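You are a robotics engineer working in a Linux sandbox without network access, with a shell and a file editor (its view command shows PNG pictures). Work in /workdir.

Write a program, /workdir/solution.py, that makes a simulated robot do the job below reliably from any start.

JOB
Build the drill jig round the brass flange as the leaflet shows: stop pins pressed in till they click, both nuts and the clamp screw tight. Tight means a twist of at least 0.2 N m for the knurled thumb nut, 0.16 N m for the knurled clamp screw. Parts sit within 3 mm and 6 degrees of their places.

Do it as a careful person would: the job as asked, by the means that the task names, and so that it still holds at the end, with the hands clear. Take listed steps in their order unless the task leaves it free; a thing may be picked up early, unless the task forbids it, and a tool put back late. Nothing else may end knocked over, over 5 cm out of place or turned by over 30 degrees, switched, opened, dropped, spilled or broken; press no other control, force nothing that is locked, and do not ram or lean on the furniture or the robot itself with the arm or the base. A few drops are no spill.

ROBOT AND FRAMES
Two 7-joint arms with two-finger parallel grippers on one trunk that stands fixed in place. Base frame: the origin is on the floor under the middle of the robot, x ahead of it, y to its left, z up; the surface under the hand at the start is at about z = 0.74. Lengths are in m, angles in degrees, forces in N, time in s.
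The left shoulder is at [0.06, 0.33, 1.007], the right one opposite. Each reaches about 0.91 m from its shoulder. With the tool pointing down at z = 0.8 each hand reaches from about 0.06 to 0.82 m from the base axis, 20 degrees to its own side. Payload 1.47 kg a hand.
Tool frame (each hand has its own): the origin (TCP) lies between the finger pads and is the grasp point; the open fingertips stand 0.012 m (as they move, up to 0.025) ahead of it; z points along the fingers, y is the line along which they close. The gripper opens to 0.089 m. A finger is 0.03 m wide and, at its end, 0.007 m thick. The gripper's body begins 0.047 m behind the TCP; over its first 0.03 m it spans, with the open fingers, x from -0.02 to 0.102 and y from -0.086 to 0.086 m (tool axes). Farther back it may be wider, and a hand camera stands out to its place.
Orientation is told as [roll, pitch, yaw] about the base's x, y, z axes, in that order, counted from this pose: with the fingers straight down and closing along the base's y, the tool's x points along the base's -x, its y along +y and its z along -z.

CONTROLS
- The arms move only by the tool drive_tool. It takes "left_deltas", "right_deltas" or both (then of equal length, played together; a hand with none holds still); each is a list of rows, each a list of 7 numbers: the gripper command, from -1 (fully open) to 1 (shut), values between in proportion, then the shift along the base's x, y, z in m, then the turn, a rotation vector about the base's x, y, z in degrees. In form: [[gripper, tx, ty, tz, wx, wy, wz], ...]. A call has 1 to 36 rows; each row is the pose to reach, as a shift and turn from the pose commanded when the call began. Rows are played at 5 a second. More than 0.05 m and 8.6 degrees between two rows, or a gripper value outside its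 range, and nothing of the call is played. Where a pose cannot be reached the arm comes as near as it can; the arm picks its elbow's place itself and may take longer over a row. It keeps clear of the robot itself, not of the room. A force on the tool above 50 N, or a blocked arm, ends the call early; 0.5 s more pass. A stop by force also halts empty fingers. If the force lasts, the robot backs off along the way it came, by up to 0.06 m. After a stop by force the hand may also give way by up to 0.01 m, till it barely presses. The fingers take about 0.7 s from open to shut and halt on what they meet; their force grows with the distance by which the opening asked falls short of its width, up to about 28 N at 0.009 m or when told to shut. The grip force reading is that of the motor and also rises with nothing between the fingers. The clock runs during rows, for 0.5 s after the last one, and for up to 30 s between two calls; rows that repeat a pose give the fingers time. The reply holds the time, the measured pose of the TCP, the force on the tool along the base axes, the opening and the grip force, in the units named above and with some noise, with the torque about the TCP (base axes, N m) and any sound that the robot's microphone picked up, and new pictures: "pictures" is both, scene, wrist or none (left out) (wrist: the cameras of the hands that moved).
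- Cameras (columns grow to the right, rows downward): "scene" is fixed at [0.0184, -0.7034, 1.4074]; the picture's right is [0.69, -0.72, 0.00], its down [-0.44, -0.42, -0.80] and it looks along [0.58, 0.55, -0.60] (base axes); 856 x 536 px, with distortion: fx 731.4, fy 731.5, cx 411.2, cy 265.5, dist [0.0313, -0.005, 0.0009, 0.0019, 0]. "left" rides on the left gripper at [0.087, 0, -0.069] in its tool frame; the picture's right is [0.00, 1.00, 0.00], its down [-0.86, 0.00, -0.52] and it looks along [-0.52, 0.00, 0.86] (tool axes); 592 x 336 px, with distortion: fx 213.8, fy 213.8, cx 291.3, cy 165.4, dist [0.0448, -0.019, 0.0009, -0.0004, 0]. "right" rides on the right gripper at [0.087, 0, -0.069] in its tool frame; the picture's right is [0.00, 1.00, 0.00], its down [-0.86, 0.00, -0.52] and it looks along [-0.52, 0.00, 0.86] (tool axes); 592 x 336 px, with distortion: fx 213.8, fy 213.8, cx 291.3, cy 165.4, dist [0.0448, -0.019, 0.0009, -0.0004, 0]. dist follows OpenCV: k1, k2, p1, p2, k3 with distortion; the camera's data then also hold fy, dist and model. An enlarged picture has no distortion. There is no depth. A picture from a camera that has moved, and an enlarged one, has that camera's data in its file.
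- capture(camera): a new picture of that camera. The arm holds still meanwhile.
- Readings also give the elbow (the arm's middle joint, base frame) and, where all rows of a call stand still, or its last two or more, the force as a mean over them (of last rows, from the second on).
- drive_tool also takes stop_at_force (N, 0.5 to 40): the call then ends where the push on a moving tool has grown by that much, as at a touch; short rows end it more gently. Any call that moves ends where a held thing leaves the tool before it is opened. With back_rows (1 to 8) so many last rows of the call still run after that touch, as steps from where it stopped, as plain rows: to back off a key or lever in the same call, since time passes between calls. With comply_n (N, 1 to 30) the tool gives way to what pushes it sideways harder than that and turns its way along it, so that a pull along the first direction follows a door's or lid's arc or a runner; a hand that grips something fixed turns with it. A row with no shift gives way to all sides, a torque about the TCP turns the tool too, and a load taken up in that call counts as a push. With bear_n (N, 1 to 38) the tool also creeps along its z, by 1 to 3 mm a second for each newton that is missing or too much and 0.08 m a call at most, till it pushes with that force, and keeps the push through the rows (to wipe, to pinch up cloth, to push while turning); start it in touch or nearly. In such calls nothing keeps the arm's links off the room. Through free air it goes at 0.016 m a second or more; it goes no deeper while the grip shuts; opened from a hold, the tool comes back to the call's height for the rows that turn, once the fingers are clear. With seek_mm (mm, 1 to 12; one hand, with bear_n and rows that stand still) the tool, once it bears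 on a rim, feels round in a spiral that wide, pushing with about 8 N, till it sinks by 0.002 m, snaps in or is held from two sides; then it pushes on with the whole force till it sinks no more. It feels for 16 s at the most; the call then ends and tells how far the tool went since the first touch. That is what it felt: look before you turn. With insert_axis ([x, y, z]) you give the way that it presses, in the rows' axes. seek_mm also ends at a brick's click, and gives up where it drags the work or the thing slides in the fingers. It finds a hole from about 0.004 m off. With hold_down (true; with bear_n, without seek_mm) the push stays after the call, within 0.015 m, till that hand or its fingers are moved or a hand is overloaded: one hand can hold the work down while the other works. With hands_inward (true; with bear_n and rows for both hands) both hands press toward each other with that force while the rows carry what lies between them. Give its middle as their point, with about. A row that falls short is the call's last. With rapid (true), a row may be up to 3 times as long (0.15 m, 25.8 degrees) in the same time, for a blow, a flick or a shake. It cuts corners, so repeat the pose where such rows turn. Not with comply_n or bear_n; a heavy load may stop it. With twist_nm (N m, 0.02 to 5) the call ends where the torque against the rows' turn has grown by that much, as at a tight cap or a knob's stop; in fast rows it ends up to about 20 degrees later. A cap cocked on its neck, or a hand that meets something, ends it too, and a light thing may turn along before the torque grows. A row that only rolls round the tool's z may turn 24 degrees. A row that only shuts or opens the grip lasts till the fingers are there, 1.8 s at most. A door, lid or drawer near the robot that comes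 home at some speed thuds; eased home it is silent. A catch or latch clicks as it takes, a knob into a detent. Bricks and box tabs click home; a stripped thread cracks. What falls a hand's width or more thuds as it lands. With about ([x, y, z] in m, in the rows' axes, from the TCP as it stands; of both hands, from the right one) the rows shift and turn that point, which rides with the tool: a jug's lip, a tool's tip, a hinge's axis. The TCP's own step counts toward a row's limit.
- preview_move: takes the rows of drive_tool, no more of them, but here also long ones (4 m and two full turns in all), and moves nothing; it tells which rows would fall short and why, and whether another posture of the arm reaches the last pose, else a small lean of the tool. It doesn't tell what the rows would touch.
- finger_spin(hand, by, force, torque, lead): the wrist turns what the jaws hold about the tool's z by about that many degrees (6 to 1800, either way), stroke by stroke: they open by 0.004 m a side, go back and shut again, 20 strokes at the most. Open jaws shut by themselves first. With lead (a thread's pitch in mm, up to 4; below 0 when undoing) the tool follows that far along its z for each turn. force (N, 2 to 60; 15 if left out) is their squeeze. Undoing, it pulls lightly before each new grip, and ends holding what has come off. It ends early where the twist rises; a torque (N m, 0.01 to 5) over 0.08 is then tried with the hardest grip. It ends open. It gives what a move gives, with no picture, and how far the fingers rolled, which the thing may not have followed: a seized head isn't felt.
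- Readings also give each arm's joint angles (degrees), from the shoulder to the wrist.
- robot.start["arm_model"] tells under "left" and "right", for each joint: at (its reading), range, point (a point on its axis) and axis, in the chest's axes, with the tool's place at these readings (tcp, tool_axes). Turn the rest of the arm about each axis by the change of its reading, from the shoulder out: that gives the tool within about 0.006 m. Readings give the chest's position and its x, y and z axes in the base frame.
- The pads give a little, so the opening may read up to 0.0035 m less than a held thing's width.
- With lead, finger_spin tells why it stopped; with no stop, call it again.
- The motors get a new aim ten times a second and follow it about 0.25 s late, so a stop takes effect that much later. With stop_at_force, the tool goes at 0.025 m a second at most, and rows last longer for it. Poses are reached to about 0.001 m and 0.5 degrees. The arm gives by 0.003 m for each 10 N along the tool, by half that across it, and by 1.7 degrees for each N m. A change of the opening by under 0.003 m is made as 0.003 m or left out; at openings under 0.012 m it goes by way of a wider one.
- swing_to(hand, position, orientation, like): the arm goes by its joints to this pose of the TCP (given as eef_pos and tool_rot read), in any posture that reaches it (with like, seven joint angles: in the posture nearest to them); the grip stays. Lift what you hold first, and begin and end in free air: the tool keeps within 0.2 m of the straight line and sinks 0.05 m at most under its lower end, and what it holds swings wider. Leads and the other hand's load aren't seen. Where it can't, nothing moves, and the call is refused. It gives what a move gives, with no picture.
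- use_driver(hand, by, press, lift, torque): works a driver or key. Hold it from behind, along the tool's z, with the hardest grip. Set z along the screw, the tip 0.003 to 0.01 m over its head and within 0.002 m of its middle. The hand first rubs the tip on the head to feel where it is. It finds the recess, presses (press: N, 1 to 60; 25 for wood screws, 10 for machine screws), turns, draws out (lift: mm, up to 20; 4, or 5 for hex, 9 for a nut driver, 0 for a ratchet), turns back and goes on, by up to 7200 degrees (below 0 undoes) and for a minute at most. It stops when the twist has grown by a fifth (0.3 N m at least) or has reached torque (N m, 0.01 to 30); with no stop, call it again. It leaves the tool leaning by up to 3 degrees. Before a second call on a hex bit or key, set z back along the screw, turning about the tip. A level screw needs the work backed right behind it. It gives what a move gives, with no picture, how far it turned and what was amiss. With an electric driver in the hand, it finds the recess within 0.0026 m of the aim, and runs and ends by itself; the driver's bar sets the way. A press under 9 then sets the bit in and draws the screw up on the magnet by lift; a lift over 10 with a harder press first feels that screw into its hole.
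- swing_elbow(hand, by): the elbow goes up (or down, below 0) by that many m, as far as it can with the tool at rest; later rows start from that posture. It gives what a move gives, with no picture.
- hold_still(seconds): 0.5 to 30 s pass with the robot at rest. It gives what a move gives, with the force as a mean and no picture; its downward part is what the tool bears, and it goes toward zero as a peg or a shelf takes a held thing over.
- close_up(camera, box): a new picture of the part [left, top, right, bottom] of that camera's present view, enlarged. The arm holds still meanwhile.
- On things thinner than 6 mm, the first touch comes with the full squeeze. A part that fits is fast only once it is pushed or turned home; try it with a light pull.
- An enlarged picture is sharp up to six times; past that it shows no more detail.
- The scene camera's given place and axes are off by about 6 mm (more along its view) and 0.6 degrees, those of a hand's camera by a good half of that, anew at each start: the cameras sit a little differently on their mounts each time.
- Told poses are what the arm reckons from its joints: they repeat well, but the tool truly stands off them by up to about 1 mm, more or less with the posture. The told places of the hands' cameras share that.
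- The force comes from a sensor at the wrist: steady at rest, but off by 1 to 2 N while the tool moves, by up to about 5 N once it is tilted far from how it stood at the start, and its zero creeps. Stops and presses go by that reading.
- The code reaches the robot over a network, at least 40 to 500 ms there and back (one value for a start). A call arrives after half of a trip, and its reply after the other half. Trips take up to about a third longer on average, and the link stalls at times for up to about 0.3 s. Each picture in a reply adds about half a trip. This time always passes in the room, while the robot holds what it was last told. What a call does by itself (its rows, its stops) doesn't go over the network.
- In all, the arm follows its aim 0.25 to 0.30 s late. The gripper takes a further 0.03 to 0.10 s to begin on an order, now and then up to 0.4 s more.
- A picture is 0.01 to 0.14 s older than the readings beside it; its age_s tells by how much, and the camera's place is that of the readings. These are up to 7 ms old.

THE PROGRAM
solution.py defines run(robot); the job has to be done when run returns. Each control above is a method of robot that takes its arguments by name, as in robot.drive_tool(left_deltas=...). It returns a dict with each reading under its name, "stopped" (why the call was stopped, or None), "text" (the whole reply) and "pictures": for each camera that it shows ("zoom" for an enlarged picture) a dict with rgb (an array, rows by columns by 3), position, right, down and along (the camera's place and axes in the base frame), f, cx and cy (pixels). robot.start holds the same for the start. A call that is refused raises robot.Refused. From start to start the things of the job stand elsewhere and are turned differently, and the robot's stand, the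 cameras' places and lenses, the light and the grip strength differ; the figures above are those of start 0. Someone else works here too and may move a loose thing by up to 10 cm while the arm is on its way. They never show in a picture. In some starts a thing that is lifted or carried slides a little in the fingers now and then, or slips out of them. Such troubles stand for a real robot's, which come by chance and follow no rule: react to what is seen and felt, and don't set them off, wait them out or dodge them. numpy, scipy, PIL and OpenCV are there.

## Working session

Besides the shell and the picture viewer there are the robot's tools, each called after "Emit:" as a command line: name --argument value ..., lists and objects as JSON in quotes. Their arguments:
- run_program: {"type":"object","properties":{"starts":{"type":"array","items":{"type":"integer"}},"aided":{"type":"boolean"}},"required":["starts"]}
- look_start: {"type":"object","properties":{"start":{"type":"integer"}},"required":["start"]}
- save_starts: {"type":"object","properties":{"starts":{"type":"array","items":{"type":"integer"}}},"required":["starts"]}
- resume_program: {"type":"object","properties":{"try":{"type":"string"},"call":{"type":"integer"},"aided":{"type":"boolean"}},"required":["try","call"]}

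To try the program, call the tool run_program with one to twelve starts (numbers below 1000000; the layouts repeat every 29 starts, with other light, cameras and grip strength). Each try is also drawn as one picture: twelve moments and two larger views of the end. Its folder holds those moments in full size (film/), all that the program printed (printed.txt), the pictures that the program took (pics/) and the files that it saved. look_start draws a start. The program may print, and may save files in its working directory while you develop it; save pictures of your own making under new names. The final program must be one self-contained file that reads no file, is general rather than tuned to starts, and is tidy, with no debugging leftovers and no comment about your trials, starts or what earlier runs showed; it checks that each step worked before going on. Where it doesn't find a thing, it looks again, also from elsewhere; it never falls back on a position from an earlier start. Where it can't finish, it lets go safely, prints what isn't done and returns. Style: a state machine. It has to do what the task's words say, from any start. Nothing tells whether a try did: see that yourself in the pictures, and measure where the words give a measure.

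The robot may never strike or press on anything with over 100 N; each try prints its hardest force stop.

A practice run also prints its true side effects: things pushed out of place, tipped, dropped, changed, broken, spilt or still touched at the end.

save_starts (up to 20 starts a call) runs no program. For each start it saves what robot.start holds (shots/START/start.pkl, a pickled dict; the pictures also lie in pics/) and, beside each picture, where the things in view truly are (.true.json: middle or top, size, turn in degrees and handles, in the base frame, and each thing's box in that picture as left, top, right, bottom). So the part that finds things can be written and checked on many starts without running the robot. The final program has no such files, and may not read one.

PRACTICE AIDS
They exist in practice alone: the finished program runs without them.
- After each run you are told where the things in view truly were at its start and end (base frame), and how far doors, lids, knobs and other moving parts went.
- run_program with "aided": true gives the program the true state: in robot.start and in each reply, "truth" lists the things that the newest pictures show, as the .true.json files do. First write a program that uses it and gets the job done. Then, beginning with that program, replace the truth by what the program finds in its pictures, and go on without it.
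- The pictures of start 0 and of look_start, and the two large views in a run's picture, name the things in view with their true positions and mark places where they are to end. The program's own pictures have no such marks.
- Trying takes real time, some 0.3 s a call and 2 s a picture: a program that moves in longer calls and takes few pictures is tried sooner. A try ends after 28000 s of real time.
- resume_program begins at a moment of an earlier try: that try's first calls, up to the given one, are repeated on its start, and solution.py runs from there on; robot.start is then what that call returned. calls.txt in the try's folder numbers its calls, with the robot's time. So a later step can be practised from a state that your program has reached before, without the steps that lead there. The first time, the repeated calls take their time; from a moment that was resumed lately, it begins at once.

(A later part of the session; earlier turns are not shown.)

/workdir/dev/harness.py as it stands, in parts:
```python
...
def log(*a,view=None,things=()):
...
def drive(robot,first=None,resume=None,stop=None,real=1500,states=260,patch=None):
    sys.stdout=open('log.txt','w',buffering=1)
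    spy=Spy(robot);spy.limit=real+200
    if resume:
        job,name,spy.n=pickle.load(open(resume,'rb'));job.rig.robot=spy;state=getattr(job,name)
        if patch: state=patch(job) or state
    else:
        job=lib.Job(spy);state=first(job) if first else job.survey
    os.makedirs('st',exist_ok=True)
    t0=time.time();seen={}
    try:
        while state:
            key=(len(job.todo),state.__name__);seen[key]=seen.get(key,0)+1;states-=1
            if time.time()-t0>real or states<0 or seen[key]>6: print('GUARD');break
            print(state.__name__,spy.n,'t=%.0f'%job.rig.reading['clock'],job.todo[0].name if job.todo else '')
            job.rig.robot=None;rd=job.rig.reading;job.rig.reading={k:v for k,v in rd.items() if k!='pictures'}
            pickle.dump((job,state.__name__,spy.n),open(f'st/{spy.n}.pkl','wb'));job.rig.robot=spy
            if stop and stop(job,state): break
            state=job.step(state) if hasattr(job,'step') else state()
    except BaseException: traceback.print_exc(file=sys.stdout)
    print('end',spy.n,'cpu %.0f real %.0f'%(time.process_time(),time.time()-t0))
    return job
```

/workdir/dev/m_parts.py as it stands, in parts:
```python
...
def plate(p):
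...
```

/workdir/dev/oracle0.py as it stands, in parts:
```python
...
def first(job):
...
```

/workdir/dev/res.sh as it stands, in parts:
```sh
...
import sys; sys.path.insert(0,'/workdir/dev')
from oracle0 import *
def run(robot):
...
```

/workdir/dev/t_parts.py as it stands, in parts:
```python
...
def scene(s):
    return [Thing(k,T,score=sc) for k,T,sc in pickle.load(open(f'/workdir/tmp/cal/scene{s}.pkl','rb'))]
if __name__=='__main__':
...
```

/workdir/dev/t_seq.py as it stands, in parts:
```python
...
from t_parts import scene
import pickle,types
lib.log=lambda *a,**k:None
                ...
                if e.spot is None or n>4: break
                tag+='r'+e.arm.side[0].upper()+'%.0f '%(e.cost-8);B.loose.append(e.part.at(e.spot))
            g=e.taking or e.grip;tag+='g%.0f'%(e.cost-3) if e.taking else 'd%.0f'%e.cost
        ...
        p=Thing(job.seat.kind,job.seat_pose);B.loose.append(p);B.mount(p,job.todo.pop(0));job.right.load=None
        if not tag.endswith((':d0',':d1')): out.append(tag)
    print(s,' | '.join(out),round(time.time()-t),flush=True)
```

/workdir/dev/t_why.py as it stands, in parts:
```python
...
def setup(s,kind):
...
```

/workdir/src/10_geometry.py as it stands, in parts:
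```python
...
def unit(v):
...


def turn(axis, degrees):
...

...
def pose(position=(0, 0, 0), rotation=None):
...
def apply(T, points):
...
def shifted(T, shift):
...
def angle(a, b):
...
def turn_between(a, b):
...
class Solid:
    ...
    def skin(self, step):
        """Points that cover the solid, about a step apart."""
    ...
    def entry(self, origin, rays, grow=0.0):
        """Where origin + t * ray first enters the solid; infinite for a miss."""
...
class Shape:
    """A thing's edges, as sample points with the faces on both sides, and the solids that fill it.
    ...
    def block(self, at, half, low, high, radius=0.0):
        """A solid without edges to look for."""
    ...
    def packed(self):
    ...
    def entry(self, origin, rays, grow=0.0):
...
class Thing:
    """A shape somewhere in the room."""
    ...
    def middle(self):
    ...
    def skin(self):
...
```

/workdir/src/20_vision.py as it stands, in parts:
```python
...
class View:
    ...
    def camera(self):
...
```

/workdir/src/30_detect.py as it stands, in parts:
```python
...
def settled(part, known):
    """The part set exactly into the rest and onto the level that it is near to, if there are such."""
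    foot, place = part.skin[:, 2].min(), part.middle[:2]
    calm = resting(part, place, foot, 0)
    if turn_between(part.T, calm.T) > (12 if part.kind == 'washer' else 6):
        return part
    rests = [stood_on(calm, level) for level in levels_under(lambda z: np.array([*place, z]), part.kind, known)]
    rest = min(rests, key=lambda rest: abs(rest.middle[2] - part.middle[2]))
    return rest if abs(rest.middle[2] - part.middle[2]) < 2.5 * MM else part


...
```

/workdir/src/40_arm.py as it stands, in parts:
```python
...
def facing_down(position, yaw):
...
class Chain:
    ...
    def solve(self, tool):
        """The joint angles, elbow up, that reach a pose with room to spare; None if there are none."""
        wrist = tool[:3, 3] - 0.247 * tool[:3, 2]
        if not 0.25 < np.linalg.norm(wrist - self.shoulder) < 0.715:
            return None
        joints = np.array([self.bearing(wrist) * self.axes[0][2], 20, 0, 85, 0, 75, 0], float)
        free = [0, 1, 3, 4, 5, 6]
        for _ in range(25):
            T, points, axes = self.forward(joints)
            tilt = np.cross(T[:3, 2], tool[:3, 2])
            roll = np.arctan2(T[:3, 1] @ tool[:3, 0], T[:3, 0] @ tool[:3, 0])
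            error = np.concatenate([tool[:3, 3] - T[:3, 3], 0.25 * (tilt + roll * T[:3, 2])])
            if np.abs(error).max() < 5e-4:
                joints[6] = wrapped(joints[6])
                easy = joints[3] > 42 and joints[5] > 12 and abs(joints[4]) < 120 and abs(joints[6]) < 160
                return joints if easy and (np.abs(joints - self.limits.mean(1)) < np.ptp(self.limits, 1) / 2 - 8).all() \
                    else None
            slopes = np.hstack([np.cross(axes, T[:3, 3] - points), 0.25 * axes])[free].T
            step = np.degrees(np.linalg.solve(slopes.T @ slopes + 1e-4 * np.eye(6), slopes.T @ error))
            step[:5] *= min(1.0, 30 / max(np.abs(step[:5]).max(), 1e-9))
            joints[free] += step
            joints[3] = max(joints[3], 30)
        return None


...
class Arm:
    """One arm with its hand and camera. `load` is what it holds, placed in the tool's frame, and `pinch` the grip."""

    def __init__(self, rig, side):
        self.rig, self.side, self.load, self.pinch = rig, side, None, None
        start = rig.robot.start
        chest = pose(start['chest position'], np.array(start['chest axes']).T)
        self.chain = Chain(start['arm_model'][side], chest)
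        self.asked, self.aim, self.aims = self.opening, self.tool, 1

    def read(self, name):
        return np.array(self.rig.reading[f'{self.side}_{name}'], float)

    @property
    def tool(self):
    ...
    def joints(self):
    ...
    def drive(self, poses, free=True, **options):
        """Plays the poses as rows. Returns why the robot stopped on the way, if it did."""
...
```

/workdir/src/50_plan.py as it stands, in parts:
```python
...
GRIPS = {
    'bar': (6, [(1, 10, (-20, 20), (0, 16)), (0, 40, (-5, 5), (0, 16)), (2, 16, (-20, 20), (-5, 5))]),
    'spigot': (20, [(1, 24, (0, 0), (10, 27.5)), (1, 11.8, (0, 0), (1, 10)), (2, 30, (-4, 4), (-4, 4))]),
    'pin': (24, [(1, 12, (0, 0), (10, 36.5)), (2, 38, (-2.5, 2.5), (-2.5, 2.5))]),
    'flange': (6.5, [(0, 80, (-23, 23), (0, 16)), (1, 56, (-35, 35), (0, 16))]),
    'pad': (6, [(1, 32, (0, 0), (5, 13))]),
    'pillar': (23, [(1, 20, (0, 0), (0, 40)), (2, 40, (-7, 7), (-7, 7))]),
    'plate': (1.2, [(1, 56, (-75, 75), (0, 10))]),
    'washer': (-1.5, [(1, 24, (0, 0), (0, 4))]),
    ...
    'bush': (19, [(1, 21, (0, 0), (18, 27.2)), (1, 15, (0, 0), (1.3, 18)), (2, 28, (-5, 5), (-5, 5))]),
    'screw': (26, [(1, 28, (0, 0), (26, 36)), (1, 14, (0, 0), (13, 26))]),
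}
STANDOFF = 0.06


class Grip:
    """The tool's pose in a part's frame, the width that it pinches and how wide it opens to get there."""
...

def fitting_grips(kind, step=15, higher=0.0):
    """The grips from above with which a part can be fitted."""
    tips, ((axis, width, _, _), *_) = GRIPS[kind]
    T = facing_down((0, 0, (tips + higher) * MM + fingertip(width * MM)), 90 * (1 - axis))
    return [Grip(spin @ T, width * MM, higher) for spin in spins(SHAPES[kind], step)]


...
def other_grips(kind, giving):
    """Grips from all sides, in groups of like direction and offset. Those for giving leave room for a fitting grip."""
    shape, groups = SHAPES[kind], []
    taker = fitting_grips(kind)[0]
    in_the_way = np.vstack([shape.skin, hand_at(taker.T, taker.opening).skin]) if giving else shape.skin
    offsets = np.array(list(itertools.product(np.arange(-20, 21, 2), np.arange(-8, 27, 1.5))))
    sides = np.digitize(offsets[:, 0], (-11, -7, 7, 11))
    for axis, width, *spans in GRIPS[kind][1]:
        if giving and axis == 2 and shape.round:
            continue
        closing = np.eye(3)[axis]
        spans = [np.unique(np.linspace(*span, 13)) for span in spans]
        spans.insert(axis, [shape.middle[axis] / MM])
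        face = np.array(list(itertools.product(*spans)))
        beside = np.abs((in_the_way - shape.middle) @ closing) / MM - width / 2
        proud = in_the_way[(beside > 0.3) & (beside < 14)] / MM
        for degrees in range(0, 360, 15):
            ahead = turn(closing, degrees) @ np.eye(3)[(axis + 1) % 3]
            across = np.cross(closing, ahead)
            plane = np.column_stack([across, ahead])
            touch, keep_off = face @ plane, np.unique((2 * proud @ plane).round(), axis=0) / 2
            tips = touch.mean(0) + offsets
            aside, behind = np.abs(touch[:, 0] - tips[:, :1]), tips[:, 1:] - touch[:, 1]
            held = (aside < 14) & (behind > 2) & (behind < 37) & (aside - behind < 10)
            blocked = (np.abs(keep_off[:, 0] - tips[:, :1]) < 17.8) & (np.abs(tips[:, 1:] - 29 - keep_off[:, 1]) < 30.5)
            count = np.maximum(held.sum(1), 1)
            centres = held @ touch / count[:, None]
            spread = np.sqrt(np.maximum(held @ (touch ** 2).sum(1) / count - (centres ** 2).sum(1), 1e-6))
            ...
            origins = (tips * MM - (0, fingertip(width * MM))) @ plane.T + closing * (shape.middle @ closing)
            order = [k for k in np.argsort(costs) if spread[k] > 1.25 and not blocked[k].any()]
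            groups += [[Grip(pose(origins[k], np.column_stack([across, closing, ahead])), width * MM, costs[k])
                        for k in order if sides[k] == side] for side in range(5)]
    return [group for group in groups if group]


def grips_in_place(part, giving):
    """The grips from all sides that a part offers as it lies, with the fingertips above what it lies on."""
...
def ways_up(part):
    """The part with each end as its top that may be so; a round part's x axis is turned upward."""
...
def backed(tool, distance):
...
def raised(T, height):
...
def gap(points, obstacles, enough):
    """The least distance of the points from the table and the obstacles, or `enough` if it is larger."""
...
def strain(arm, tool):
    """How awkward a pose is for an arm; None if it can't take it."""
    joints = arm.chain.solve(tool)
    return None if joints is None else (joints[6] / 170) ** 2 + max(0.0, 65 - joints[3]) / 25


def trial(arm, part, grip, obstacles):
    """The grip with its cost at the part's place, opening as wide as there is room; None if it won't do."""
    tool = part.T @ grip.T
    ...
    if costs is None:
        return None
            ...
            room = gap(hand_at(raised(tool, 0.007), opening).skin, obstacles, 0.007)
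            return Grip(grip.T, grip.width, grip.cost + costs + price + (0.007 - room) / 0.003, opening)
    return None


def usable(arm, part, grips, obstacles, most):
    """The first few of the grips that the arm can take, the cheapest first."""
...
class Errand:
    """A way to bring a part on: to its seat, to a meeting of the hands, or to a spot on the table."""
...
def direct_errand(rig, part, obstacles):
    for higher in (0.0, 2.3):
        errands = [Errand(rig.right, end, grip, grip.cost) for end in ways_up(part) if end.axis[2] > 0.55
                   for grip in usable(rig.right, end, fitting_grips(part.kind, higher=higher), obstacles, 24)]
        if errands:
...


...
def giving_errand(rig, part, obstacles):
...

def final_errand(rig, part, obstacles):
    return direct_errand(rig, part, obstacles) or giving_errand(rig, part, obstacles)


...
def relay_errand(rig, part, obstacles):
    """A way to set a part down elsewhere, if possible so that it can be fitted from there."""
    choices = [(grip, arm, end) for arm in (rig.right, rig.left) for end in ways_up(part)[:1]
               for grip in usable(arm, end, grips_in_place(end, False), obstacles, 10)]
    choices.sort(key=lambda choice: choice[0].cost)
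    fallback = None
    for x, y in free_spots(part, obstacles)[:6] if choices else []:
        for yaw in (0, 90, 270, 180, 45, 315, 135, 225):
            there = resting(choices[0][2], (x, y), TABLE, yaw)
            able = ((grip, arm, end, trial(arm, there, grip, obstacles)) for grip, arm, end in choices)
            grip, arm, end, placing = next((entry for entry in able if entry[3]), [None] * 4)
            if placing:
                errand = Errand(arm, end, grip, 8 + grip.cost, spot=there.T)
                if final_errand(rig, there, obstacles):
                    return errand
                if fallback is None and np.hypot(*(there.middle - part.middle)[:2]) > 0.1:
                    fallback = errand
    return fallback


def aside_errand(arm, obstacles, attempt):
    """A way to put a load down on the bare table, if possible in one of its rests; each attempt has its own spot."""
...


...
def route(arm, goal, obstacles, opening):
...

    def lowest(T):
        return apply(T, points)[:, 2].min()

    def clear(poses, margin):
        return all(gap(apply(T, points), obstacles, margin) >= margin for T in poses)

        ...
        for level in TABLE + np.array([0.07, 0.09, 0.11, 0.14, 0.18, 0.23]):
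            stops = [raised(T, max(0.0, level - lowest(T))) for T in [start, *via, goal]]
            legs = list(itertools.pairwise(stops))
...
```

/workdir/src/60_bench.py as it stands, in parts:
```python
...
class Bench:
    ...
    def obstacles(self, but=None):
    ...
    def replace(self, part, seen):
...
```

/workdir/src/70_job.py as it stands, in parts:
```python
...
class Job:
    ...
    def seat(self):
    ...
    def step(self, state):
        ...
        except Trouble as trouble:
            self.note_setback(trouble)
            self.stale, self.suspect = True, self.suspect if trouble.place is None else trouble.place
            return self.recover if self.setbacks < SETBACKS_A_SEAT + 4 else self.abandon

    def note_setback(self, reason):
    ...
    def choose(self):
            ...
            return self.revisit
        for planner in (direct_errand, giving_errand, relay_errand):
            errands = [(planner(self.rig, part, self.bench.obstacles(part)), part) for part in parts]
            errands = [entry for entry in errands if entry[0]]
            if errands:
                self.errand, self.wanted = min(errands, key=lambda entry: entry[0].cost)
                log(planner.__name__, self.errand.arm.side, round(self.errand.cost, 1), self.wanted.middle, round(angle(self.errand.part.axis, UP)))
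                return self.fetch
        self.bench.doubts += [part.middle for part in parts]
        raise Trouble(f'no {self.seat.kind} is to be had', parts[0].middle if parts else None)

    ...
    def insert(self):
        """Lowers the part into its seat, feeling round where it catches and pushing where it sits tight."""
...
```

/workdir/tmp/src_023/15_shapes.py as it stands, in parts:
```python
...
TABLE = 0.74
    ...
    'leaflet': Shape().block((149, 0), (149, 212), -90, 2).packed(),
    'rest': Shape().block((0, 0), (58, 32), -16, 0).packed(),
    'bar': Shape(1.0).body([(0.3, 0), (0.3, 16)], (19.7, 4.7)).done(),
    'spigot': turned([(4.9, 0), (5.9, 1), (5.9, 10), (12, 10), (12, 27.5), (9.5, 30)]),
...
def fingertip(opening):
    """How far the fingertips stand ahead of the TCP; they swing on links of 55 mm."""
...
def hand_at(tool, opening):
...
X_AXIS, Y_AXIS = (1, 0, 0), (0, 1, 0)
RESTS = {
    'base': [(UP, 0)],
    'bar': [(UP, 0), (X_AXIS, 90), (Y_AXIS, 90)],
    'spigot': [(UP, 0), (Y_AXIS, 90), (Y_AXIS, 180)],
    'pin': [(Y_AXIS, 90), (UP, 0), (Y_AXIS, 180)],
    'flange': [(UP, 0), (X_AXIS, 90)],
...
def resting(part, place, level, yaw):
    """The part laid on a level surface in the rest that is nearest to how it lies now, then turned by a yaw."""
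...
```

View /workdir/tmp/a.png

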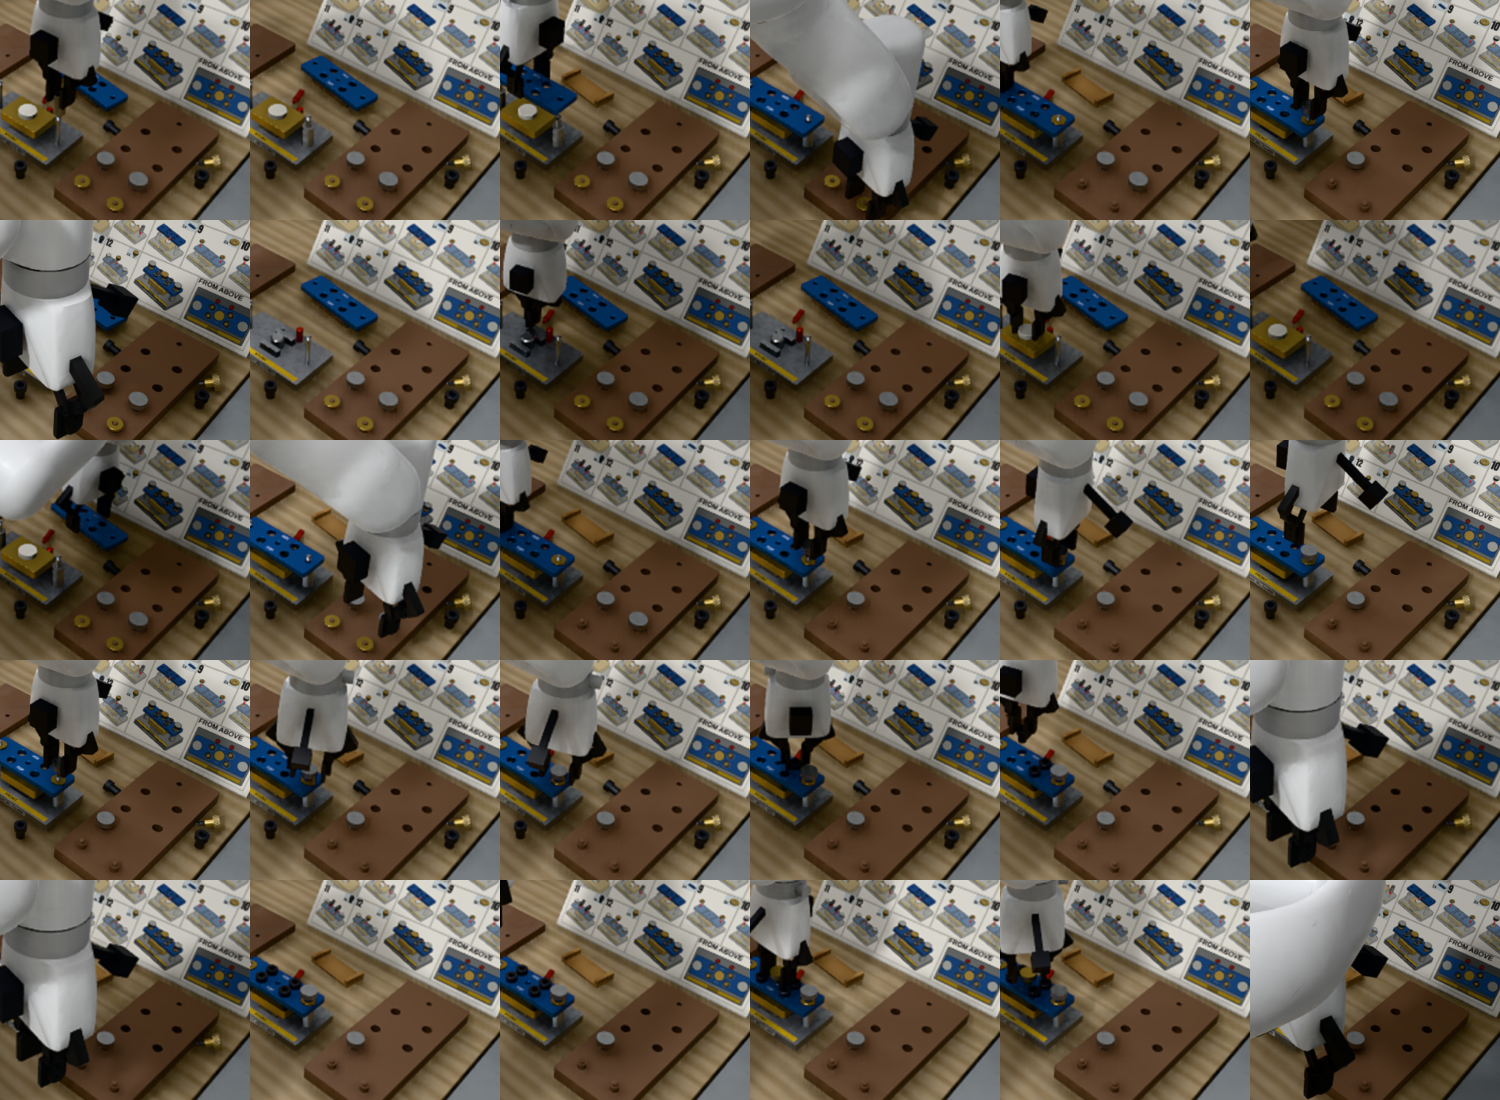

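```bash
cd /workdir; python - <<'E'
def sub(f,*pairs):
    s=open(f).read()
    for a,b in pairs:
        assert s.count(a)==1,(f,a,s.count(a));s=s.replace(a,b)
    open(f,'w').write(s)
sub('src/15_shapes.py',("    'rest': Shape().block((0, 0), (58, 32), -16, 0).packed(),\n",
"    'rest': Shape().block((0, 0), (60, 26), -16, -9).block((50, 0), (10, 26), -9, 0).block((-50, 0), (10, 26), -9, 0).packed(),\n"))
sub('src/40_arm.py',("< 0.715:","< 0.723:"),
("""                easy = joints[3] > 42 and joints[5] > 12 and abs(joints[4]) < 120 and abs(joints[6]) < 160
""","""                easy = joints[3] > 35 and joints[5] > -25 and abs(joints[4]) < 120 and abs(joints[6]) < 160
"""))
sub('src/50_plan.py',
("'plate': (1.2, [","'plate': (-1.1, ["),
("[(1, 12, (0, 0), (10, 36.5)), (2, 38,","[(1, 12, (0, 0), (10, 36.5)), (1, 7.8, (0, 0), (1, 10)), (2, 38,"),
("(1, 14, (0, 0), (13, 26))]),","(1, 14, (0, 0), (13, 26)), (2, 36, (-2, 2), (-2, 2))]),"),
('''def fitting_grips(kind, step=15, higher=0.0):
    """The grips from above with which a part can be fitted."""
    tips, ((axis, width, _, _), *_) = GRIPS[kind]
    T = facing_down((0, 0, (tips + higher) * MM + fingertip(width * MM)), 90 * (1 - axis))
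''','''def fitting_grips(kind, step=15, higher=0.0, skew=0.0):
    """The grips from above with which a part can be fitted. A part that is taken askew turns square to the pads."""
    tips, ((axis, width, _, _), *_) = GRIPS[kind]
    T = facing_down((0, 0, (tips + higher) * MM), 90 * (1 - axis)) @ pose(rotation=turn(X_AXIS, skew))
    T = backed(T, fingertip(width * MM))
'''),
("np.arange(-20, 21, 2), np.arange(-8, 27, 1.5))))\n    sides = np.digitize(offsets[:, 0], (-11, -7, 7, 11))",
 "np.arange(-28, 29, 2), np.arange(-8, 27, 1.5))))\n    sides = np.digitize(offsets[:, 0], (-25, -21, -17, -11, -7, 7, 11, 17, 21, 25))"),
("for side in range(5)]","for side in range(11)]"),
("(joints[6] / 170) ** 2 + max(0.0, 65 - joints[3]) / 25","(joints[6] / 170) ** 2 + max(0.0, 65 - joints[3]) / 20 + max(0.0, 20 - joints[5]) / 15"),
('''    for higher in (0.0, 2.3):
''','''    skews = (3.5, -3.5, 7, -7) if part.kind == 'plate' else ()
    for higher, skew in [(0, 0), (2.3, 0), *((0, skew) for skew in skews)]:
'''),
("fitting_grips(part.kind, higher=higher)","fitting_grips(part.kind, 15, higher, skew)"),
('''    def clear(poses, margin):''','''    def lifted(T, level):
        """The pose raised to a level, and drawn in toward the shoulder if the arm wouldn't reach it otherwise."""
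        high, inward = raised(T, max(0.0, level - lowest(T))), unit((arm.chain.shoulder - T[:3, 3]) * (1, 1, 0))
        drawn = (shifted(high, inward * distance) for distance in (0, 0.01, 0.02, 0.035))
        return next((other for other in drawn if arm.chain.solve(other) is not None), high) if high[2, 3] > T[2, 3] else T

    def clear(poses, margin):'''),
("stops = [raised(T, max(0.0, level - lowest(T))) for T in [start, *via, goal]]","stops = [lifted(T, level) for T in [start, *via, goal]]"),
('''    def lowest(T):
        return apply(T, points)[:, 2].min()

''',''),
("raised(T, max(0.0, level - lowest(T))), unit(","raised(T, level - apply(T, points)[:, 2].min()), unit("),
)
sub('src/30_detect.py',("    return rest if abs(rest.middle[2] - part.middle[2]) < 2.5 * MM else part","    return rest if abs(rest.middle[2] - part.middle[2]) < 2.5 * MM or foot < TABLE else part"))
sub('dev/t_parts.py',("    return [Thing(k,T,score=sc) for k,T,sc in pickle.load(open(f'/workdir/tmp/cal/scene{s}.pkl','rb'))]",
"    sc=[Thing(k,T,score=sc) for k,T,sc in pickle.load(open(f'/workdir/tmp/cal/scene{s}.pkl','rb'))]\n    return [settled(t,sc[:6]) if t.kind in RESTS and t.skin[:,2].min()<TABLE-.002 else t for t in sc]"))
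E
timeout 550 python dev/t_why.py 1:pin:.811 2:screw:.6 6:bar:.648 9:screw:.8 10:pin:.818 13:screw:.7 18:pin:.407 19:pin:.559 20:pin:.835 24:bar:.76 24:screw:.6 25:pad:.8 28:screw:.7 | cut -c1-230
```

```text
1:pin:.811 [ 0.811 -0.025  0.746] axis [-1.    0.01  0.  ] yaw -90 foot 0.0 [('leaflet', np.float64(25.0))]
    right 444 {'reach': 444} ok 0
    left 444 {'reach': 444} ok 0
2:screw:.6 [ 0.656 -0.401  0.754] axis [ 1.   -0.08  0.  ] yaw 85 foot 0.0 [('high tray', np.float64(1.8))]
    right 1280 {'high tray': 758, 'ok': 300, 'high tray,rest,table': 96, 'reach': 95, 'rest,table': 24, 'open:high tray': 2, 'plate,washer,nut,high tray': 2} ok 300
    left 1280 {'reach': 1280} ok 0
6:bar:.648 [ 0.648 -0.056  0.748] axis [-0.  0.  1.] yaw 161 foot 0.0 [('low tray', np.float64(1.8))]
    right 364 {'low tray': 218, 'reach': 82, 'open:low tray': 33, 'low tray,flange,table': 10, 'ok': 8, 'base,low tray,table': 7, 'low tray,flange': 3} ok 8
    left 364 {'reach': 170, 'low tray': 150, 'open:low tray': 15, 'low tray,flange,table': 10, 'low tray,table': 8, 'ok': 8, 'low tray,flange': 3} ok 8
9:screw:.8 [ 0.815 -0.477  0.754] axis [-0.95 -0.32 -0.  ] yaw -71 foot 0.0 [('high tray', np.float64(5.3))]
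    right 1280 {'reach': 940, 'ok': 216, 'high tray': 118, 'high tray,table': 6} ok 216
    left 1280 {'reach': 1280} ok 0
10:pin:.818 [0.818 0.083 0.746] axis [0.92 0.4  0.  ] yaw -66 foot 0.0 [('leaflet', np.float64(18.9))]
    right 444 {'reach': 444} ok 0
    left 444 {'reach': 420, 'rack,table': 24} ok 0
13:screw:.7 [ 0.778 -0.429  0.754] axis [ 1.    0.02 -0.  ] yaw -89 foot 0.0 [('high tray', np.float64(1.0))]
    right 1280 {'reach': 859, 'high tray': 274, 'ok': 144, 'high tray,table': 3} ok 144
    left 1280 {'reach': 1280} ok 0
18:pin:.407 [ 0.407 -0.346  0.746] axis [-0.93  0.37 -0.  ] yaw 68 foot 0.0 []
    right 444 {'ok': 408, 'table': 24, 'reach': 12} ok 408
    left 444 {'reach': 342, 'ok': 102} ok 102
19:pin:.559 [ 0.559 -0.109  0.746] axis [-0.87  0.49  0.  ] yaw -119 foot 0.0 [('low tray', np.float64(2.6))]
    right 444 {'low tray': 410, 'base,low tray,table': 24, 'open:low tray': 6, 'ok': 4} ok 4
    left 444 {'low tray': 395, 'reach': 44, 'open:low tray': 3, 'ok': 2} ok 2
20:pin:.835 [0.835 0.072 0.746] axis [ 0.13 -0.99 -0.  ] yaw 7 foot 0.0 [('leaflet', np.float64(25.8))]
    right 444 {'reach': 444} ok 0
    left 444 {'reach': 372, 'leaflet': 48, 'open:leaflet': 24} ok 0
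24:bar:.76 [ 0.76  -0.121  0.748] axis [0. 0. 1.] yaw 95 foot 0.0 [('low tray', np.float64(4.6)), ('leaflet', np.float64(24.3))]
    right 364 {'reach': 238, 'low tray': 62, 'ok': 35, 'low tray,bar,table': 7, 'table': 7, 'reach2': 6, 'low tray,leaflet': 5} ok 35
    left 364 {'reach': 352, 'low tray,bar,table': 6, 'low tray': 6} ok 0
24:screw:.6 [ 0.682 -0.486  0.754] axis [ 0.63  0.77 -0.  ] yaw 141 foot 0.0 [('high tray', np.float64(0.7))]
    right 1280 {'high tray': 469, 'reach': 300, 'ok': 292, 'high tray,table': 127, 'reach2': 92} ok 292
    left 1280 {'reach': 1280} ok 0
25:pad:.8 [0.858 0.015 0.747] axis [-0.  0.  1.] yaw -0 foot 0.0 [('leaflet', np.float64(29.2))]
    right 672 {'reach': 672} ok 0
    left 672 {'reach': 662, 'ok': 5, 'table': 3, 'low tray,table': 2} ok 5
28:screw:.7 [ 0.764 -0.463  0.754] axis [-0.95 -0.32 -0.  ] yaw -72 foot 0.0 [('high tray', np.float64(4.2))]
    right 1280 {'reach': 609, 'ok': 360, 'high tray': 277, 'reach2': 24, 'high tray,table': 6, 'high tray,leaflet': 4} ok 360
    left 1280 {'reach': 1280} ok 0
```

```bash
cd /workdir; cat > tmp/q.py <<'E'
import sys;sys.path.insert(0,'dev')
from t_why import *
job=setup(1,'pin');B=job.bench
part=min([p for p in B.loose if p.kind=='pin'],key=lambda p:abs(p.middle[0]-.811));end=ways_up(part)[0]
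c=collections.Counter()
for g in grips_in_place(end,False):
    T=end.T@g.T;c[(round(g.width*1000),round(np.degrees(np.arcsin(T[0,2]))/15)*15,round(np.degrees(np.arcsin(T[1,2]))/15)*15)]+=1
print(sorted(c.items()))
E
python tmp/q.py
```

```text
[((8, 0, 0), 2), ((12, -15, 0), 8), ((12, 0, 0), 18), ((12, 15, 0), 8), ((38, 0, -45), 24), ((38, 0, -30), 48), ((38, 0, -15), 72), ((38, 0, 0), 120), ((38, 0, 15), 72), ((38, 0, 30), 48), ((38, 0, 45), 24)]
```

```bash
cd /workdir; cat > dev/sub.py <<'E'
def sub(f,*pairs):
    f='/workdir/'+f;s=open(f).read()
    for a,b in pairs:
        assert s.count(a)==1,(f,a,s.count(a));s=s.replace(a,b)
    open(f,'w').write(s)
E
python - <<'E'
import sys;sys.path.insert(0,'dev')
from sub import sub
sub('src/50_plan.py',("spans = [np.unique(np.linspace(*span, 13)) for span in spans]","spans = [np.unique(np.linspace(*span, 37 if (0, 0) in spans else 13)) for span in spans]"),
("spread[k] > 1.25","spread[k] > 0.9"),("np.arange(-8, 27, 1.5)","np.arange(-16, 27, 1.0)"))
E
cat > tmp/q.py <<'E'
import sys;sys.path.insert(0,'dev')
from t_why import *
for s,x in((1,.811),(10,.818),(20,.835)):
  job=setup(s,'pin');B=job.bench;t=time.time()
  part=min([p for p in B.loose if p.kind=='pin'],key=lambda p:abs(p.middle[0]-x));end=ways_up(part)[0];O=B.obstacles(part)
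  c=collections.defaultdict(collections.Counter);G=grips_in_place(end,False);print(s,len(G),time.time()-t)
  for g in G:
    T=end.T@g.T;key=(round(g.width*1000),round(np.degrees(np.arcsin(T[0,2]))/5)*5,round(np.degrees(np.arcsin(T[1,2]))/5)*5)
    if key[1]>=20:
      for arm in(job.left,job.right):
        h=hand_at(T,g.width).skin
        c[key][arm.side[0]+':'+('reach' if strain(arm,T) is None else 'ok' if trial(arm,end,g,O) else ','.join(o.kind for o in O if o.gap(h,.002)<=.0007))]+=1
  for k in sorted(c): print('  ',k,dict(c[k]))
E
python tmp/q.py
```

```text
1 533 0.7597548961639404
   (12, 30, 0) {'l:reach': 6, 'r:ok': 8, 'l:ok': 2}
10 533 0.29607415199279785
   (12, 25, 10) {'l:ok': 6, 'r:reach': 8, 'l:reach': 2}
   (12, 40, 15) {'l:ok': 1, 'r:reach': 1}
20 533 0.2934377193450928
   (38, 30, 5) {'l:leaflet': 48, 'r:reach': 48}
   (38, 45, 5) {'l:': 24, 'r:reach': 36, 'l:ok': 12}
```

```bash
cd /workdir; python - <<'E'
import sys;sys.path.insert(0,'dev')
from sub import sub
sub('src/50_plan.py',("""        if giving and axis == 2 and shape.round:
            continue
        closing = np.eye(3)[axis]
""","""        end_on, normal = axis == 2 and shape.round, np.eye(3)[axis]
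        if giving and end_on:
            continue
"""),("(in_the_way - shape.middle) @ closing)","(in_the_way - shape.middle) @ normal)"),
("""        for degrees in range(0, 360, 15):
            ahead""","""        for closing, degrees in [(normal, 0), (-normal, 0)] if end_on else [(normal, a) for a in range(0, 360, 15)]:
            ahead"""))
E
sed -i "s/        if not tag.endswith((':d0',':d1')): out.append(tag)/        if '!!' in tag or 'room 0.[0-7]' in tag or any(float(x)>3.5 for x in re.findall(r'[dgRL](\\\\d+)',tag)) or tag.count(' r')>0: out.append(tag)/; s/import pickle,types/import pickle,types,re/" dev/t_seq.py
(timeout 3000 python dev/t_seq.py $(seq 0 14) > tmp/seq1.log 2>&1 &); timeout 570 python dev/t_seq.py $(seq 15 28) > tmp/seq2.log 2>&1; sleep 5; cat tmp/seq1.log tmp/seq2.log | cut -c1-300
```

```text
0 bar:rL4 d0 23
1 pin:rR6 g2 21
2 pin:rR4 g2 16
3 pin:g8 19
4 pil:rR4 g2 30
5  23
6 bar:rR5 d0 18
7 pin:g5 | scr:rR4 g2j-159 15
8 pin:rR4 g2 22
9 bar:rL5 d0 | scr:rR4 g2j-154 21
10 pin:rL6 g2 26
11  21
15 fla: !!no flange is to be had[([0.553, 0.081, 0.76], 28)] 24
16 bus:rR4 d0(room 1.0) | scr:rR4 g1j-150 28
17 bar:rL4 d0 | spi:g4(room 1.3) 24
18 pin:g8 | scr:rR2 g4j-160 10
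19 pin:g6 21
20 bar:g4 | pin:rL7 g2 | scr:rR4 g2j-148 18
21  27
22 pin:g5 11
23 pin:g4 19
24  19
25 pad:rL4 d0 19
26 pin:g9 | bus:rR4 d0(room 1.0) 17
27  20
28 pin:g8 | pin:rL4 g2 13
```

```bash
cd /workdir; tail -3 tmp/seq1.log; cat > tmp/q.py <<'E'
import sys;sys.path.insert(0,'dev')
from t_why import *
for s,kind in((15,'flange'),(12,'pad')):
  job=setup(s,kind);B=job.bench;t=time.time()
  part=[p for p in B.loose if p.kind==kind][0];end=ways_up(part)[0];O=B.obstacles(part)
  print(end.T.round(3))
  for g in fitting_grips(kind,45):
    T=end.T@g.T;h=hand_at(T,g.width).skin;print(' fit',T[:3,3],T[:3,0].round(2),strain(job.right,T),[(o.kind,round(o.gap(h,.002)*1000,1)) for o in O if o.gap(h,.002)<=.0007],round((h[:,2].min()-TABLE)*1000,1))
  for arm in(job.right,job.left):
    for g in usable(arm,end,grips_in_place(end,False),O,10)[:5]:
        there=resting(end,(0.4,0),TABLE,0);T=there.T@g.T
        print(arm.side,round(g.width*1000),round(g.cost,1),(g.T[:3,3]*1000).round(),g.T[:3,2].round(2),'low',round((hand_at(T,g.width).skin[:,2].min()-TABLE)*1000,1))
E
python tmp/q.py
```

```text
10 pin:rL6 g2 26
11  21
12 pin:rL5 g2 28
[[ 1.     0.024  0.003  0.553]
 [-0.023  0.886  0.462  0.077]
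 [ 0.009 -0.462  0.887  0.753]
 [ 0.     0.     0.     1.   ]]
 fit [0.554 0.088 0.773] [-0.02 -0.89  0.46] None [] 11.0
 fit [0.554 0.088 0.773] [ 0.02  0.89 -0.46] None [('rack', np.float64(-6.0))] 11.0
right 80 1.4 [ 0. 11. 13.] [ 0.    0.5  -0.87] low -8.9
right 80 1.4 [ 0. 10. 15.] [ 0.    0.5  -0.87] low -6.3
right 80 1.9 [ 0. 11. 13.] [ 0.    0.5  -0.87] low -8.9
right 80 1.9 [ 0. 10. 15.] [ 0.    0.5  -0.87] low -6.3
right 80 2.2 [ 0.  8. 11.] [ 0.    0.5  -0.87] low -10.9
left 80 1.4 [ 0. 11. 13.] [ 0.    0.5  -0.87] low -8.9
left 80 1.4 [ 0. 10. 15.] [ 0.    0.5  -0.87] low -6.3
left 80 1.8 [ 0. 11. 13.] [ 0.    0.5  -0.87] low -8.9
left 80 1.8 [ 0. 10. 15.] [ 0.    0.5  -0.87] low -6.3
left 80 2.2 [ 0.  8. 11.] [ 0.    0.5  -0.87] low -10.9
[[ 0.029  0.999 -0.019  0.544]
 [-0.834  0.035  0.551  0.036]
 [ 0.551 -0.     0.834  0.746]
 [ 0.     0.     0.     1.   ]]
 fit [0.543 0.053 0.771] [-0.03  0.83 -0.55] 1.0595036140279748 [('low tray', np.float64(0.6)), ('rack', np.float64(-7.4))] 1.6
 fit [0.543 0.053 0.771] [-0.73  0.56 -0.39] 1.2557532810302037 [('low tray', np.float64(0.7))] -4.7
 fit [0.543 0.053 0.771] [-1.   -0.03 -0.  ] 1.5912622920907684 [] -2.1
 fit [0.543 0.053 0.771] [-0.69 -0.61  0.39] None [] -4.7
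 fit [0.543 0.053 0.771] [ 0.03 -0.83  0.55] 1.6752843118532748 [('low tray', np.float64(0.6))] 1.6
 fit [0.543 0.053 0.771] [ 0.73 -0.56  0.39] 1.3102595083316155 [('low tray', np.float64(0.7))] -4.7
 fit [0.543 0.053 0.771] [1.   0.03 0.  ] 1.0861628914157293 [] -2.1
 fit [0.543 0.053 0.771] [ 0.69  0.61 -0.39] 1.0027675082887881 [('rack', np.float64(-8.7))] -4.7
right 32 1.7 [-2.  0. 29.] [-0.5   0.   -0.87] low -0.1
right 32 1.8 [-2.  0. 30.] [-0.5   0.   -0.87] low 0.8
right 32 2.1 [ 2.  0. 28.] [-0.5   0.   -0.87] low -1.2
right 32 2.1 [ 1.  0. 27.] [-0.5   0.   -0.87] low -2.1
right 32 2.2 [ 6.  0. 26.] [-0.71  0.   -0.71] low -2.5
left 32 1.8 [-2.  0. 29.] [-0.5   0.   -0.87] low -0.1
left 32 1.8 [-2.  0. 30.] [-0.5   0.   -0.87] low 0.8
left 32 2.1 [ 6. -0. 26.] [-0.71  0.   -0.71] low -7.6
left 32 2.1 [-2.  0. 29.] [-0.5   0.   -0.87] low -0.1
left 32 2.2 [-2.  0. 30.] [-0.5   0.   -0.87] low 0.8
```

```bash
cd /workdir; python - <<'E'
import sys;sys.path.insert(0,'dev')
from sub import sub
sub('src/50_plan.py',
("""    return direct_errand(rig, part, obstacles) or giving_errand(rig, part, obstacles)
""","""    errand = direct_errand(rig, part, obstacles) or giving_errand(rig, part, obstacles)
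    return errand if errand and errand.cost < EASY else None
"""),
("def final_errand(","def easy_errand("),("if final_errand(","if easy_errand("),
("STANDOFF = 0.06\n","STANDOFF = 0.06\nEASY = 7.0\n"),
("""    choices = [(grip, arm, end) for arm in (rig.right, rig.left) for end in ways_up(part)[:1]
               for grip in usable(arm, end, grips_in_place(end, False), obstacles, 10)]
    choices.sort(key=lambda choice: choice[0].cost)
""","""    part = ways_up(part)[0]
    grips = grips_in_place(resting(part, (0, 0), TABLE, 0), False)
    choices = [(grip, arm) for arm in (rig.right, rig.left) for grip in usable(arm, part, grips, obstacles, 10)]
    choices.sort(key=lambda choice: choice[0].cost)
"""),
("""            there = resting(choices[0][2], (x, y), TABLE, yaw)
            able = ((grip, arm, end, trial(arm, there, grip, obstacles)) for grip, arm, end in choices)
            grip, arm, end, placing = next((entry for entry in able if entry[3]), [None] * 4)
            if placing:
                errand = Errand(arm, end, grip, 8 + grip.cost, spot=there.T)
                if easy_errand(rig, there, obstacles):
                    return errand
                if fallback is None and np.hypot(*(there.middle - part.middle)[:2]) > 0.1:
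                    fallback = errand
""","""            there = resting(part, (x, y), TABLE, yaw)
            grip, arm = next(((grip, arm) for grip, arm in choices if trial(arm, there, grip, obstacles)), (None, None))
            if grip and easy_errand(rig, there, obstacles):
                return Errand(arm, part, grip, 5.5 + grip.cost, spot=there.T)
            if grip and fallback is None and np.hypot(*(there.middle - part.middle)[:2]) > 0.1:
                fallback = Errand(arm, part, grip, 12 + grip.cost, spot=there.T)
"""),
('''def aside_errand(''','''def best_errand(rig, parts, bench):
    """The cheapest way to bring one of the parts on, and that part; simple ways are tried first."""
    found = []
    for planner in (direct_errand, giving_errand, relay_errand):
        errands = [(planner(rig, part, bench.obstacles(part)), part) for part in parts]
        found += [entry for entry in errands if entry[0]]
        if any(errand.cost < EASY for errand, _ in found):
            break
    return min(found, key=lambda entry: entry[0].cost, default=(None, None))


def aside_errand('''),
)
sub('src/70_job.py',("""        for planner in (direct_errand, giving_errand, relay_errand):
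            errands = [(planner(self.rig, part, self.bench.obstacles(part)), part) for part in parts]
            errands = [entry for entry in errands if entry[0]]
            if errands:
                self.errand, self.wanted = min(errands, key=lambda entry: entry[0].cost)
                log(planner.__name__, self.errand.arm.side, round(self.errand.cost, 1), self.wanted.middle, round(angle(self.errand.part.axis, UP)))
                return self.fetch
""","""        self.errand, self.wanted = best_errand(self.rig, parts, self.bench)
        if self.errand:
            log('relay' if self.errand.spot is not None else 'give' if self.errand.taking else 'direct', self.errand.arm.side, round(self.errand.cost, 1), self.wanted.middle, round(angle(self.errand.part.axis, UP)), 'tilt', round(angle((self.errand.part.T @ self.errand.grip.T)[:3, 2], -UP)), self.errand.grip.width)
            return self.fetch
"""))
sub('dev/t_seq.py',("(e.cost-8)","(e.cost-5.5)"))
E
tail -2 tmp/seq1.log; (timeout 3000 python dev/t_seq.py 3 7 18 19 > tmp/seq1.log 2>&1 &); timeout 570 python dev/t_seq.py 12 15 13 26 > tmp/seq2.log 2>&1; sleep 5; cat tmp/seq1.log tmp/seq2.log | cut -c1-300; cat dev/oracle0.py | head -20
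```

```text
12 pin:rL5 g2 28
13 pad:rL4 d0 | pla: !!no plate is to be had[([0.777, -0.141, 0.761], 0)] | scr:rR4 g2j-154 27
3  34
7 scr:rR4 g2j-159 16
18 scr:rR2 g4j-160 11
19 pin:g6 23
14  21
12 pin:rL5 g2 42
15  22
13 pad:rL4 d0 | pla: !!no plate is to be had[([0.777, -0.141, 0.761], 0)] | scr:rR4 g2j-154 21
26 bus:rR4 d0(room 1.0) 19
from harness import *
from ex import lying
def box(c,half,h,yaw=0): return Thing('fixture',flat_pose([*c,0.74],yaw),Shape().block((0,0),half,0,h).packed())
def first(job):
    job.left.swing(PARKED["left"]);job.right.swing(PARKED["right"]);R,L=job.right,job.left
    base=Thing('base',flat_pose([0.545,-0.233,0.74],-90));V=[]
    for y in(75,150,225,300):
        job.travel(R,facing_down([0.545,-0.233,0.885],y));V.append(R.zoom(base.skin,0.01))
    base=calibrate(base,V,[6,5,4,3,2,1.5,1,0.7],True);job.park(R);V=[]
    for y in(30,70):
        job.travel(L,facing_down([0.46,-0.1,0.93],y));V.append(L.zoom(base.skin,0.01))
    calibrate(base,V,[6,5,4,3,2,1.5,1,0.7],False);job.base=base
    U=lambda k,x,y,z=0.74,yaw=0:Thing(k,flat_pose([x,y,z],yaw))
    job.loose=[U('bar',.579,.038,yaw=-175),U('bar',.656,-.119,yaw=-62),U('pillar',.611,-.039,.758),U('pillar',.413,-.077),U('washer',.496,-.388,.772),U('washer',.494,-.448,.772),
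      lying([.735,-.128,.752],-90,'spigot'),U('flange',.493,-.065,.758,-23),U('pad',.523,.065),stood_on(lying([.647,-.341,.749],90,'bush',80),.74),U('bush',.39,-.201),U('bush',.64,-.509),U('bush',.461,-.294),U('plate',.712,-.237,.756,-100),
      lying([.44,-.145,.746],158,'pin'),lying([.697,.079,.746],36,'pin'),U('nut',.553,-.389,.7634),U('nut',.551,-.449,.7634),stood_on(lying([0.68,-0.497,0.754],-45,'screw',68.4),.74)]
    job.fixtures=[box((.609,-.42),(146,60),18,-1),box((.615,-.032),(145,60),18),box((.712,-.237),(60,22),16,-100),box((.84,-.30),(50,205),60),box((.615,.162),(145,50),90),box((.615,.31),(145,65),60)]
    return job.choose
```

```bash
cd /workdir; cat > tmp/q.py <<'E'
import sys;sys.path.insert(0,'dev')
from t_why import *
for s,kind in((13,'plate'),):
  job=setup(s,kind);B=job.bench;t=time.time()
  part=[p for p in B.loose if p.kind==kind][0];end=ways_up(part)[0];O=B.obstacles(part)
  for sk in (3.5,-3.5,7,-7,10,-10):
   for g in fitting_grips(kind,45,0,sk):
    for off in(0,-.018,.018):
      T=end.T@shifted(g.T,(off,0,0));h=hand_at(T,g.width+.007).skin
      if T[0,2]>0: print(sk,off,T[:3,3],T[:3,0].round(2),strain(job.right,T),strain(job.right,backed(T,.06)),[(o.kind,round(o.gap(h,.002)*1000,1)) for o in O if o.gap(h,.002)<=.0007])
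E
python tmp/q.py | cut -c1-170
```

```text
3.5 0 [ 0.776 -0.141  0.776] [ 0.04 -1.   -0.  ] None None [('base', np.float64(-0.8))]
3.5 -0.018 [ 0.777 -0.159  0.776] [ 0.04 -1.   -0.  ] None None []
3.5 0.018 [ 0.775 -0.123  0.776] [ 0.04 -1.   -0.  ] None None [('base', np.float64(-0.8))]
-3.5 0 [ 0.776 -0.141  0.776] [-0.04  1.    0.  ] None None [('base', np.float64(-0.8))]
-3.5 -0.018 [ 0.777 -0.159  0.776] [-0.04  1.    0.  ] None None []
-3.5 0.018 [ 0.775 -0.123  0.776] [-0.04  1.    0.  ] None None [('base', np.float64(-0.8))]
7 0 [ 0.775 -0.141  0.776] [ 0.04 -1.   -0.  ] 1.255073067774336 1.1079966700657156 [('base', np.float64(-1.3))]
7 -0.018 [ 0.775 -0.159  0.776] [ 0.04 -1.   -0.  ] 1.0969378066792024 0.9418644207926132 []
7 0.018 [ 0.774 -0.123  0.776] [ 0.04 -1.   -0.  ] 1.451619424025099 1.2862722929046648 [('base', np.float64(-2.0))]
-7 0 [ 0.775 -0.141  0.776] [-0.04  1.    0.  ] 1.0836264621375415 0.9366661642813123 [('base', np.float64(-1.3))]
-7 -0.018 [ 0.775 -0.159  0.776] [-0.04  1.    0.  ] 0.9439125242983291 0.7890112571243405 []
-7 0.018 [ 0.774 -0.123  0.776] [-0.04  1.    0.  ] 1.2620858344855725 1.0968167922874752 [('base', np.float64(-2.0))]
10 0 [ 0.773 -0.141  0.776] [ 0.04 -1.   -0.  ] 0.8033375469586173 0.5832124635869043 [('base', np.float64(-1.1)), ('pillar', np.float64(-0.2))]
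10 -0.018 [ 0.774 -0.159  0.776] [ 0.04 -1.   -0.  ] 0.678028926820615 0.4698895611016779 []
10 0.018 [ 0.773 -0.123  0.776] [ 0.04 -1.   -0.  ] 0.9509506426017578 0.7141159936195173 [('base', np.float64(-1.0)), ('pillar', np.float64(-0.2))]
-10 0 [ 0.773 -0.141  0.776] [-0.04  1.    0.  ] 0.6215616126949471 0.401327386482267 [('base', np.float64(-1.1)), ('pillar', np.float64(-0.2))]
-10 -0.018 [ 0.774 -0.159  0.776] [-0.04  1.    0.  ] 0.5155693617962703 0.30744180516267194 []
-10 0.018 [ 0.773 -0.123  0.776] [-0.04  1.    0.  ] 0.7503510237617551 0.5132449630345893 [('base', np.float64(-1.0)), ('pillar', np.float64(-0.2))]
```

```bash
cd /workdir; python - <<'E'
import sys;sys.path.insert(0,'dev')
from sub import sub
sub('src/50_plan.py',
("def fitting_grips(kind, step=15, higher=0.0, skew=0.0):","def fitting_grips(kind, step=15, higher=0.0, aside=0.0, skew=0.0):"),
("@ pose(rotation=turn(X_AXIS, skew))\n","@ pose((aside * MM, 0, 0), turn(X_AXIS, skew))\n"),
("""    skews = (3.5, -3.5, 7, -7) if part.kind == 'plate' else ()
    for higher, skew in [(0, 0), (2.3, 0), *((0, skew) for skew in skews)]:
""","""    variants = [(0, 0, 0), (2.3, 0, 0)]
    if part.kind == 'plate':
        variants += [(0, aside, skew) for skew in (0, 3.5, -3.5, 7, -7) for aside in (0, 18, -18)]
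    for variant in variants:
"""),
("fitting_grips(part.kind, 15, higher, skew)","fitting_grips(part.kind, 15, *variant)"),
("""            return Grip(grip.T, grip.width, grip.cost + costs + price + (0.007 - room) / 0.003, opening)
""","""            failures = sum(np.linalg.norm(T[:3, 3] - tool[:3, 3]) < 0.012 and turn_between(T, tool) < 20 for T in arm.failed)
            return Grip(grip.T, grip.width, grip.cost + costs + price + (0.007 - room) / 0.003 + 4 * failures, opening)
"""))
sub('src/40_arm.py',('''    """One arm with its hand and camera. `load` is what it holds, placed in the tool's frame, and `pinch` the grip."""
''','''    """One arm with its hand and camera.

    `load` is what it holds, placed in the tool's frame, and `pinch` the grip; `failed` lists poses of grips that failed.
    """
'''),("self.rig, self.side, self.load, self.pinch = rig, side, None, None","self.rig, self.side, self.load, self.pinch, self.failed = rig, side, None, None, []"))
sub('src/70_job.py',("""            self.note_setback(trouble)
            self.stale""","""            self.note_setback(trouble)
            if state in (self.fetch, self.hand_over):
                self.errand.arm.failed.append(self.errand.part.T @ self.errand.grip.T)
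            self.stale"""))
sub('dev/harness.py',("state=first(job) if first else job.survey","state=first(job) if first else job.prepare"),
("            pickle.dump((job,state.__name__,spy.n),open(f'st/{spy.n}.pkl','wb'));job.rig.robot=spy\n",
 "            if job.sighting is None and state.__name__ in('choose','bring','insert','check','recover'): pickle.dump((job,state.__name__,spy.n),open(f'st/{spy.n}.pkl','wb'))\n            job.rig.robot=spy\n"),
("seen[key]>6","seen[key]>14"),
("print('end',spy.n,'cpu %.0f real %.0f'%(time.process_time(),time.time()-t0))","import resource;print('end',spy.n,'cpu %.0f real %.0f'%(time.process_time(),time.time()-t0),'mem',resource.getrusage(0).ru_maxrss//1024)"),
("print(state.__name__,spy.n,'t=%.0f'%job.rig.reading['clock'],","print(state.__name__,spy.n,'t=%.0f r=%.0f'%(job.rig.reading['clock'],time.time()-t0),"))
sub('dev/res.sh',("from oracle0 import *","from harness import *"))
E
python dev/t_seq.py 13 4
cat > solution.py <<'E'
import sys; sys.path.insert(0,'/workdir/dev')
from harness import *
def run(robot):
    drive(robot,stop=lambda job,state:job.seat.kind=='pillar',real=2100,states=150)
E
```

```text
13 pad:rL4 d0 | scr:rR4 g2j-154 23
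4 pil:rR4 g2 31
```

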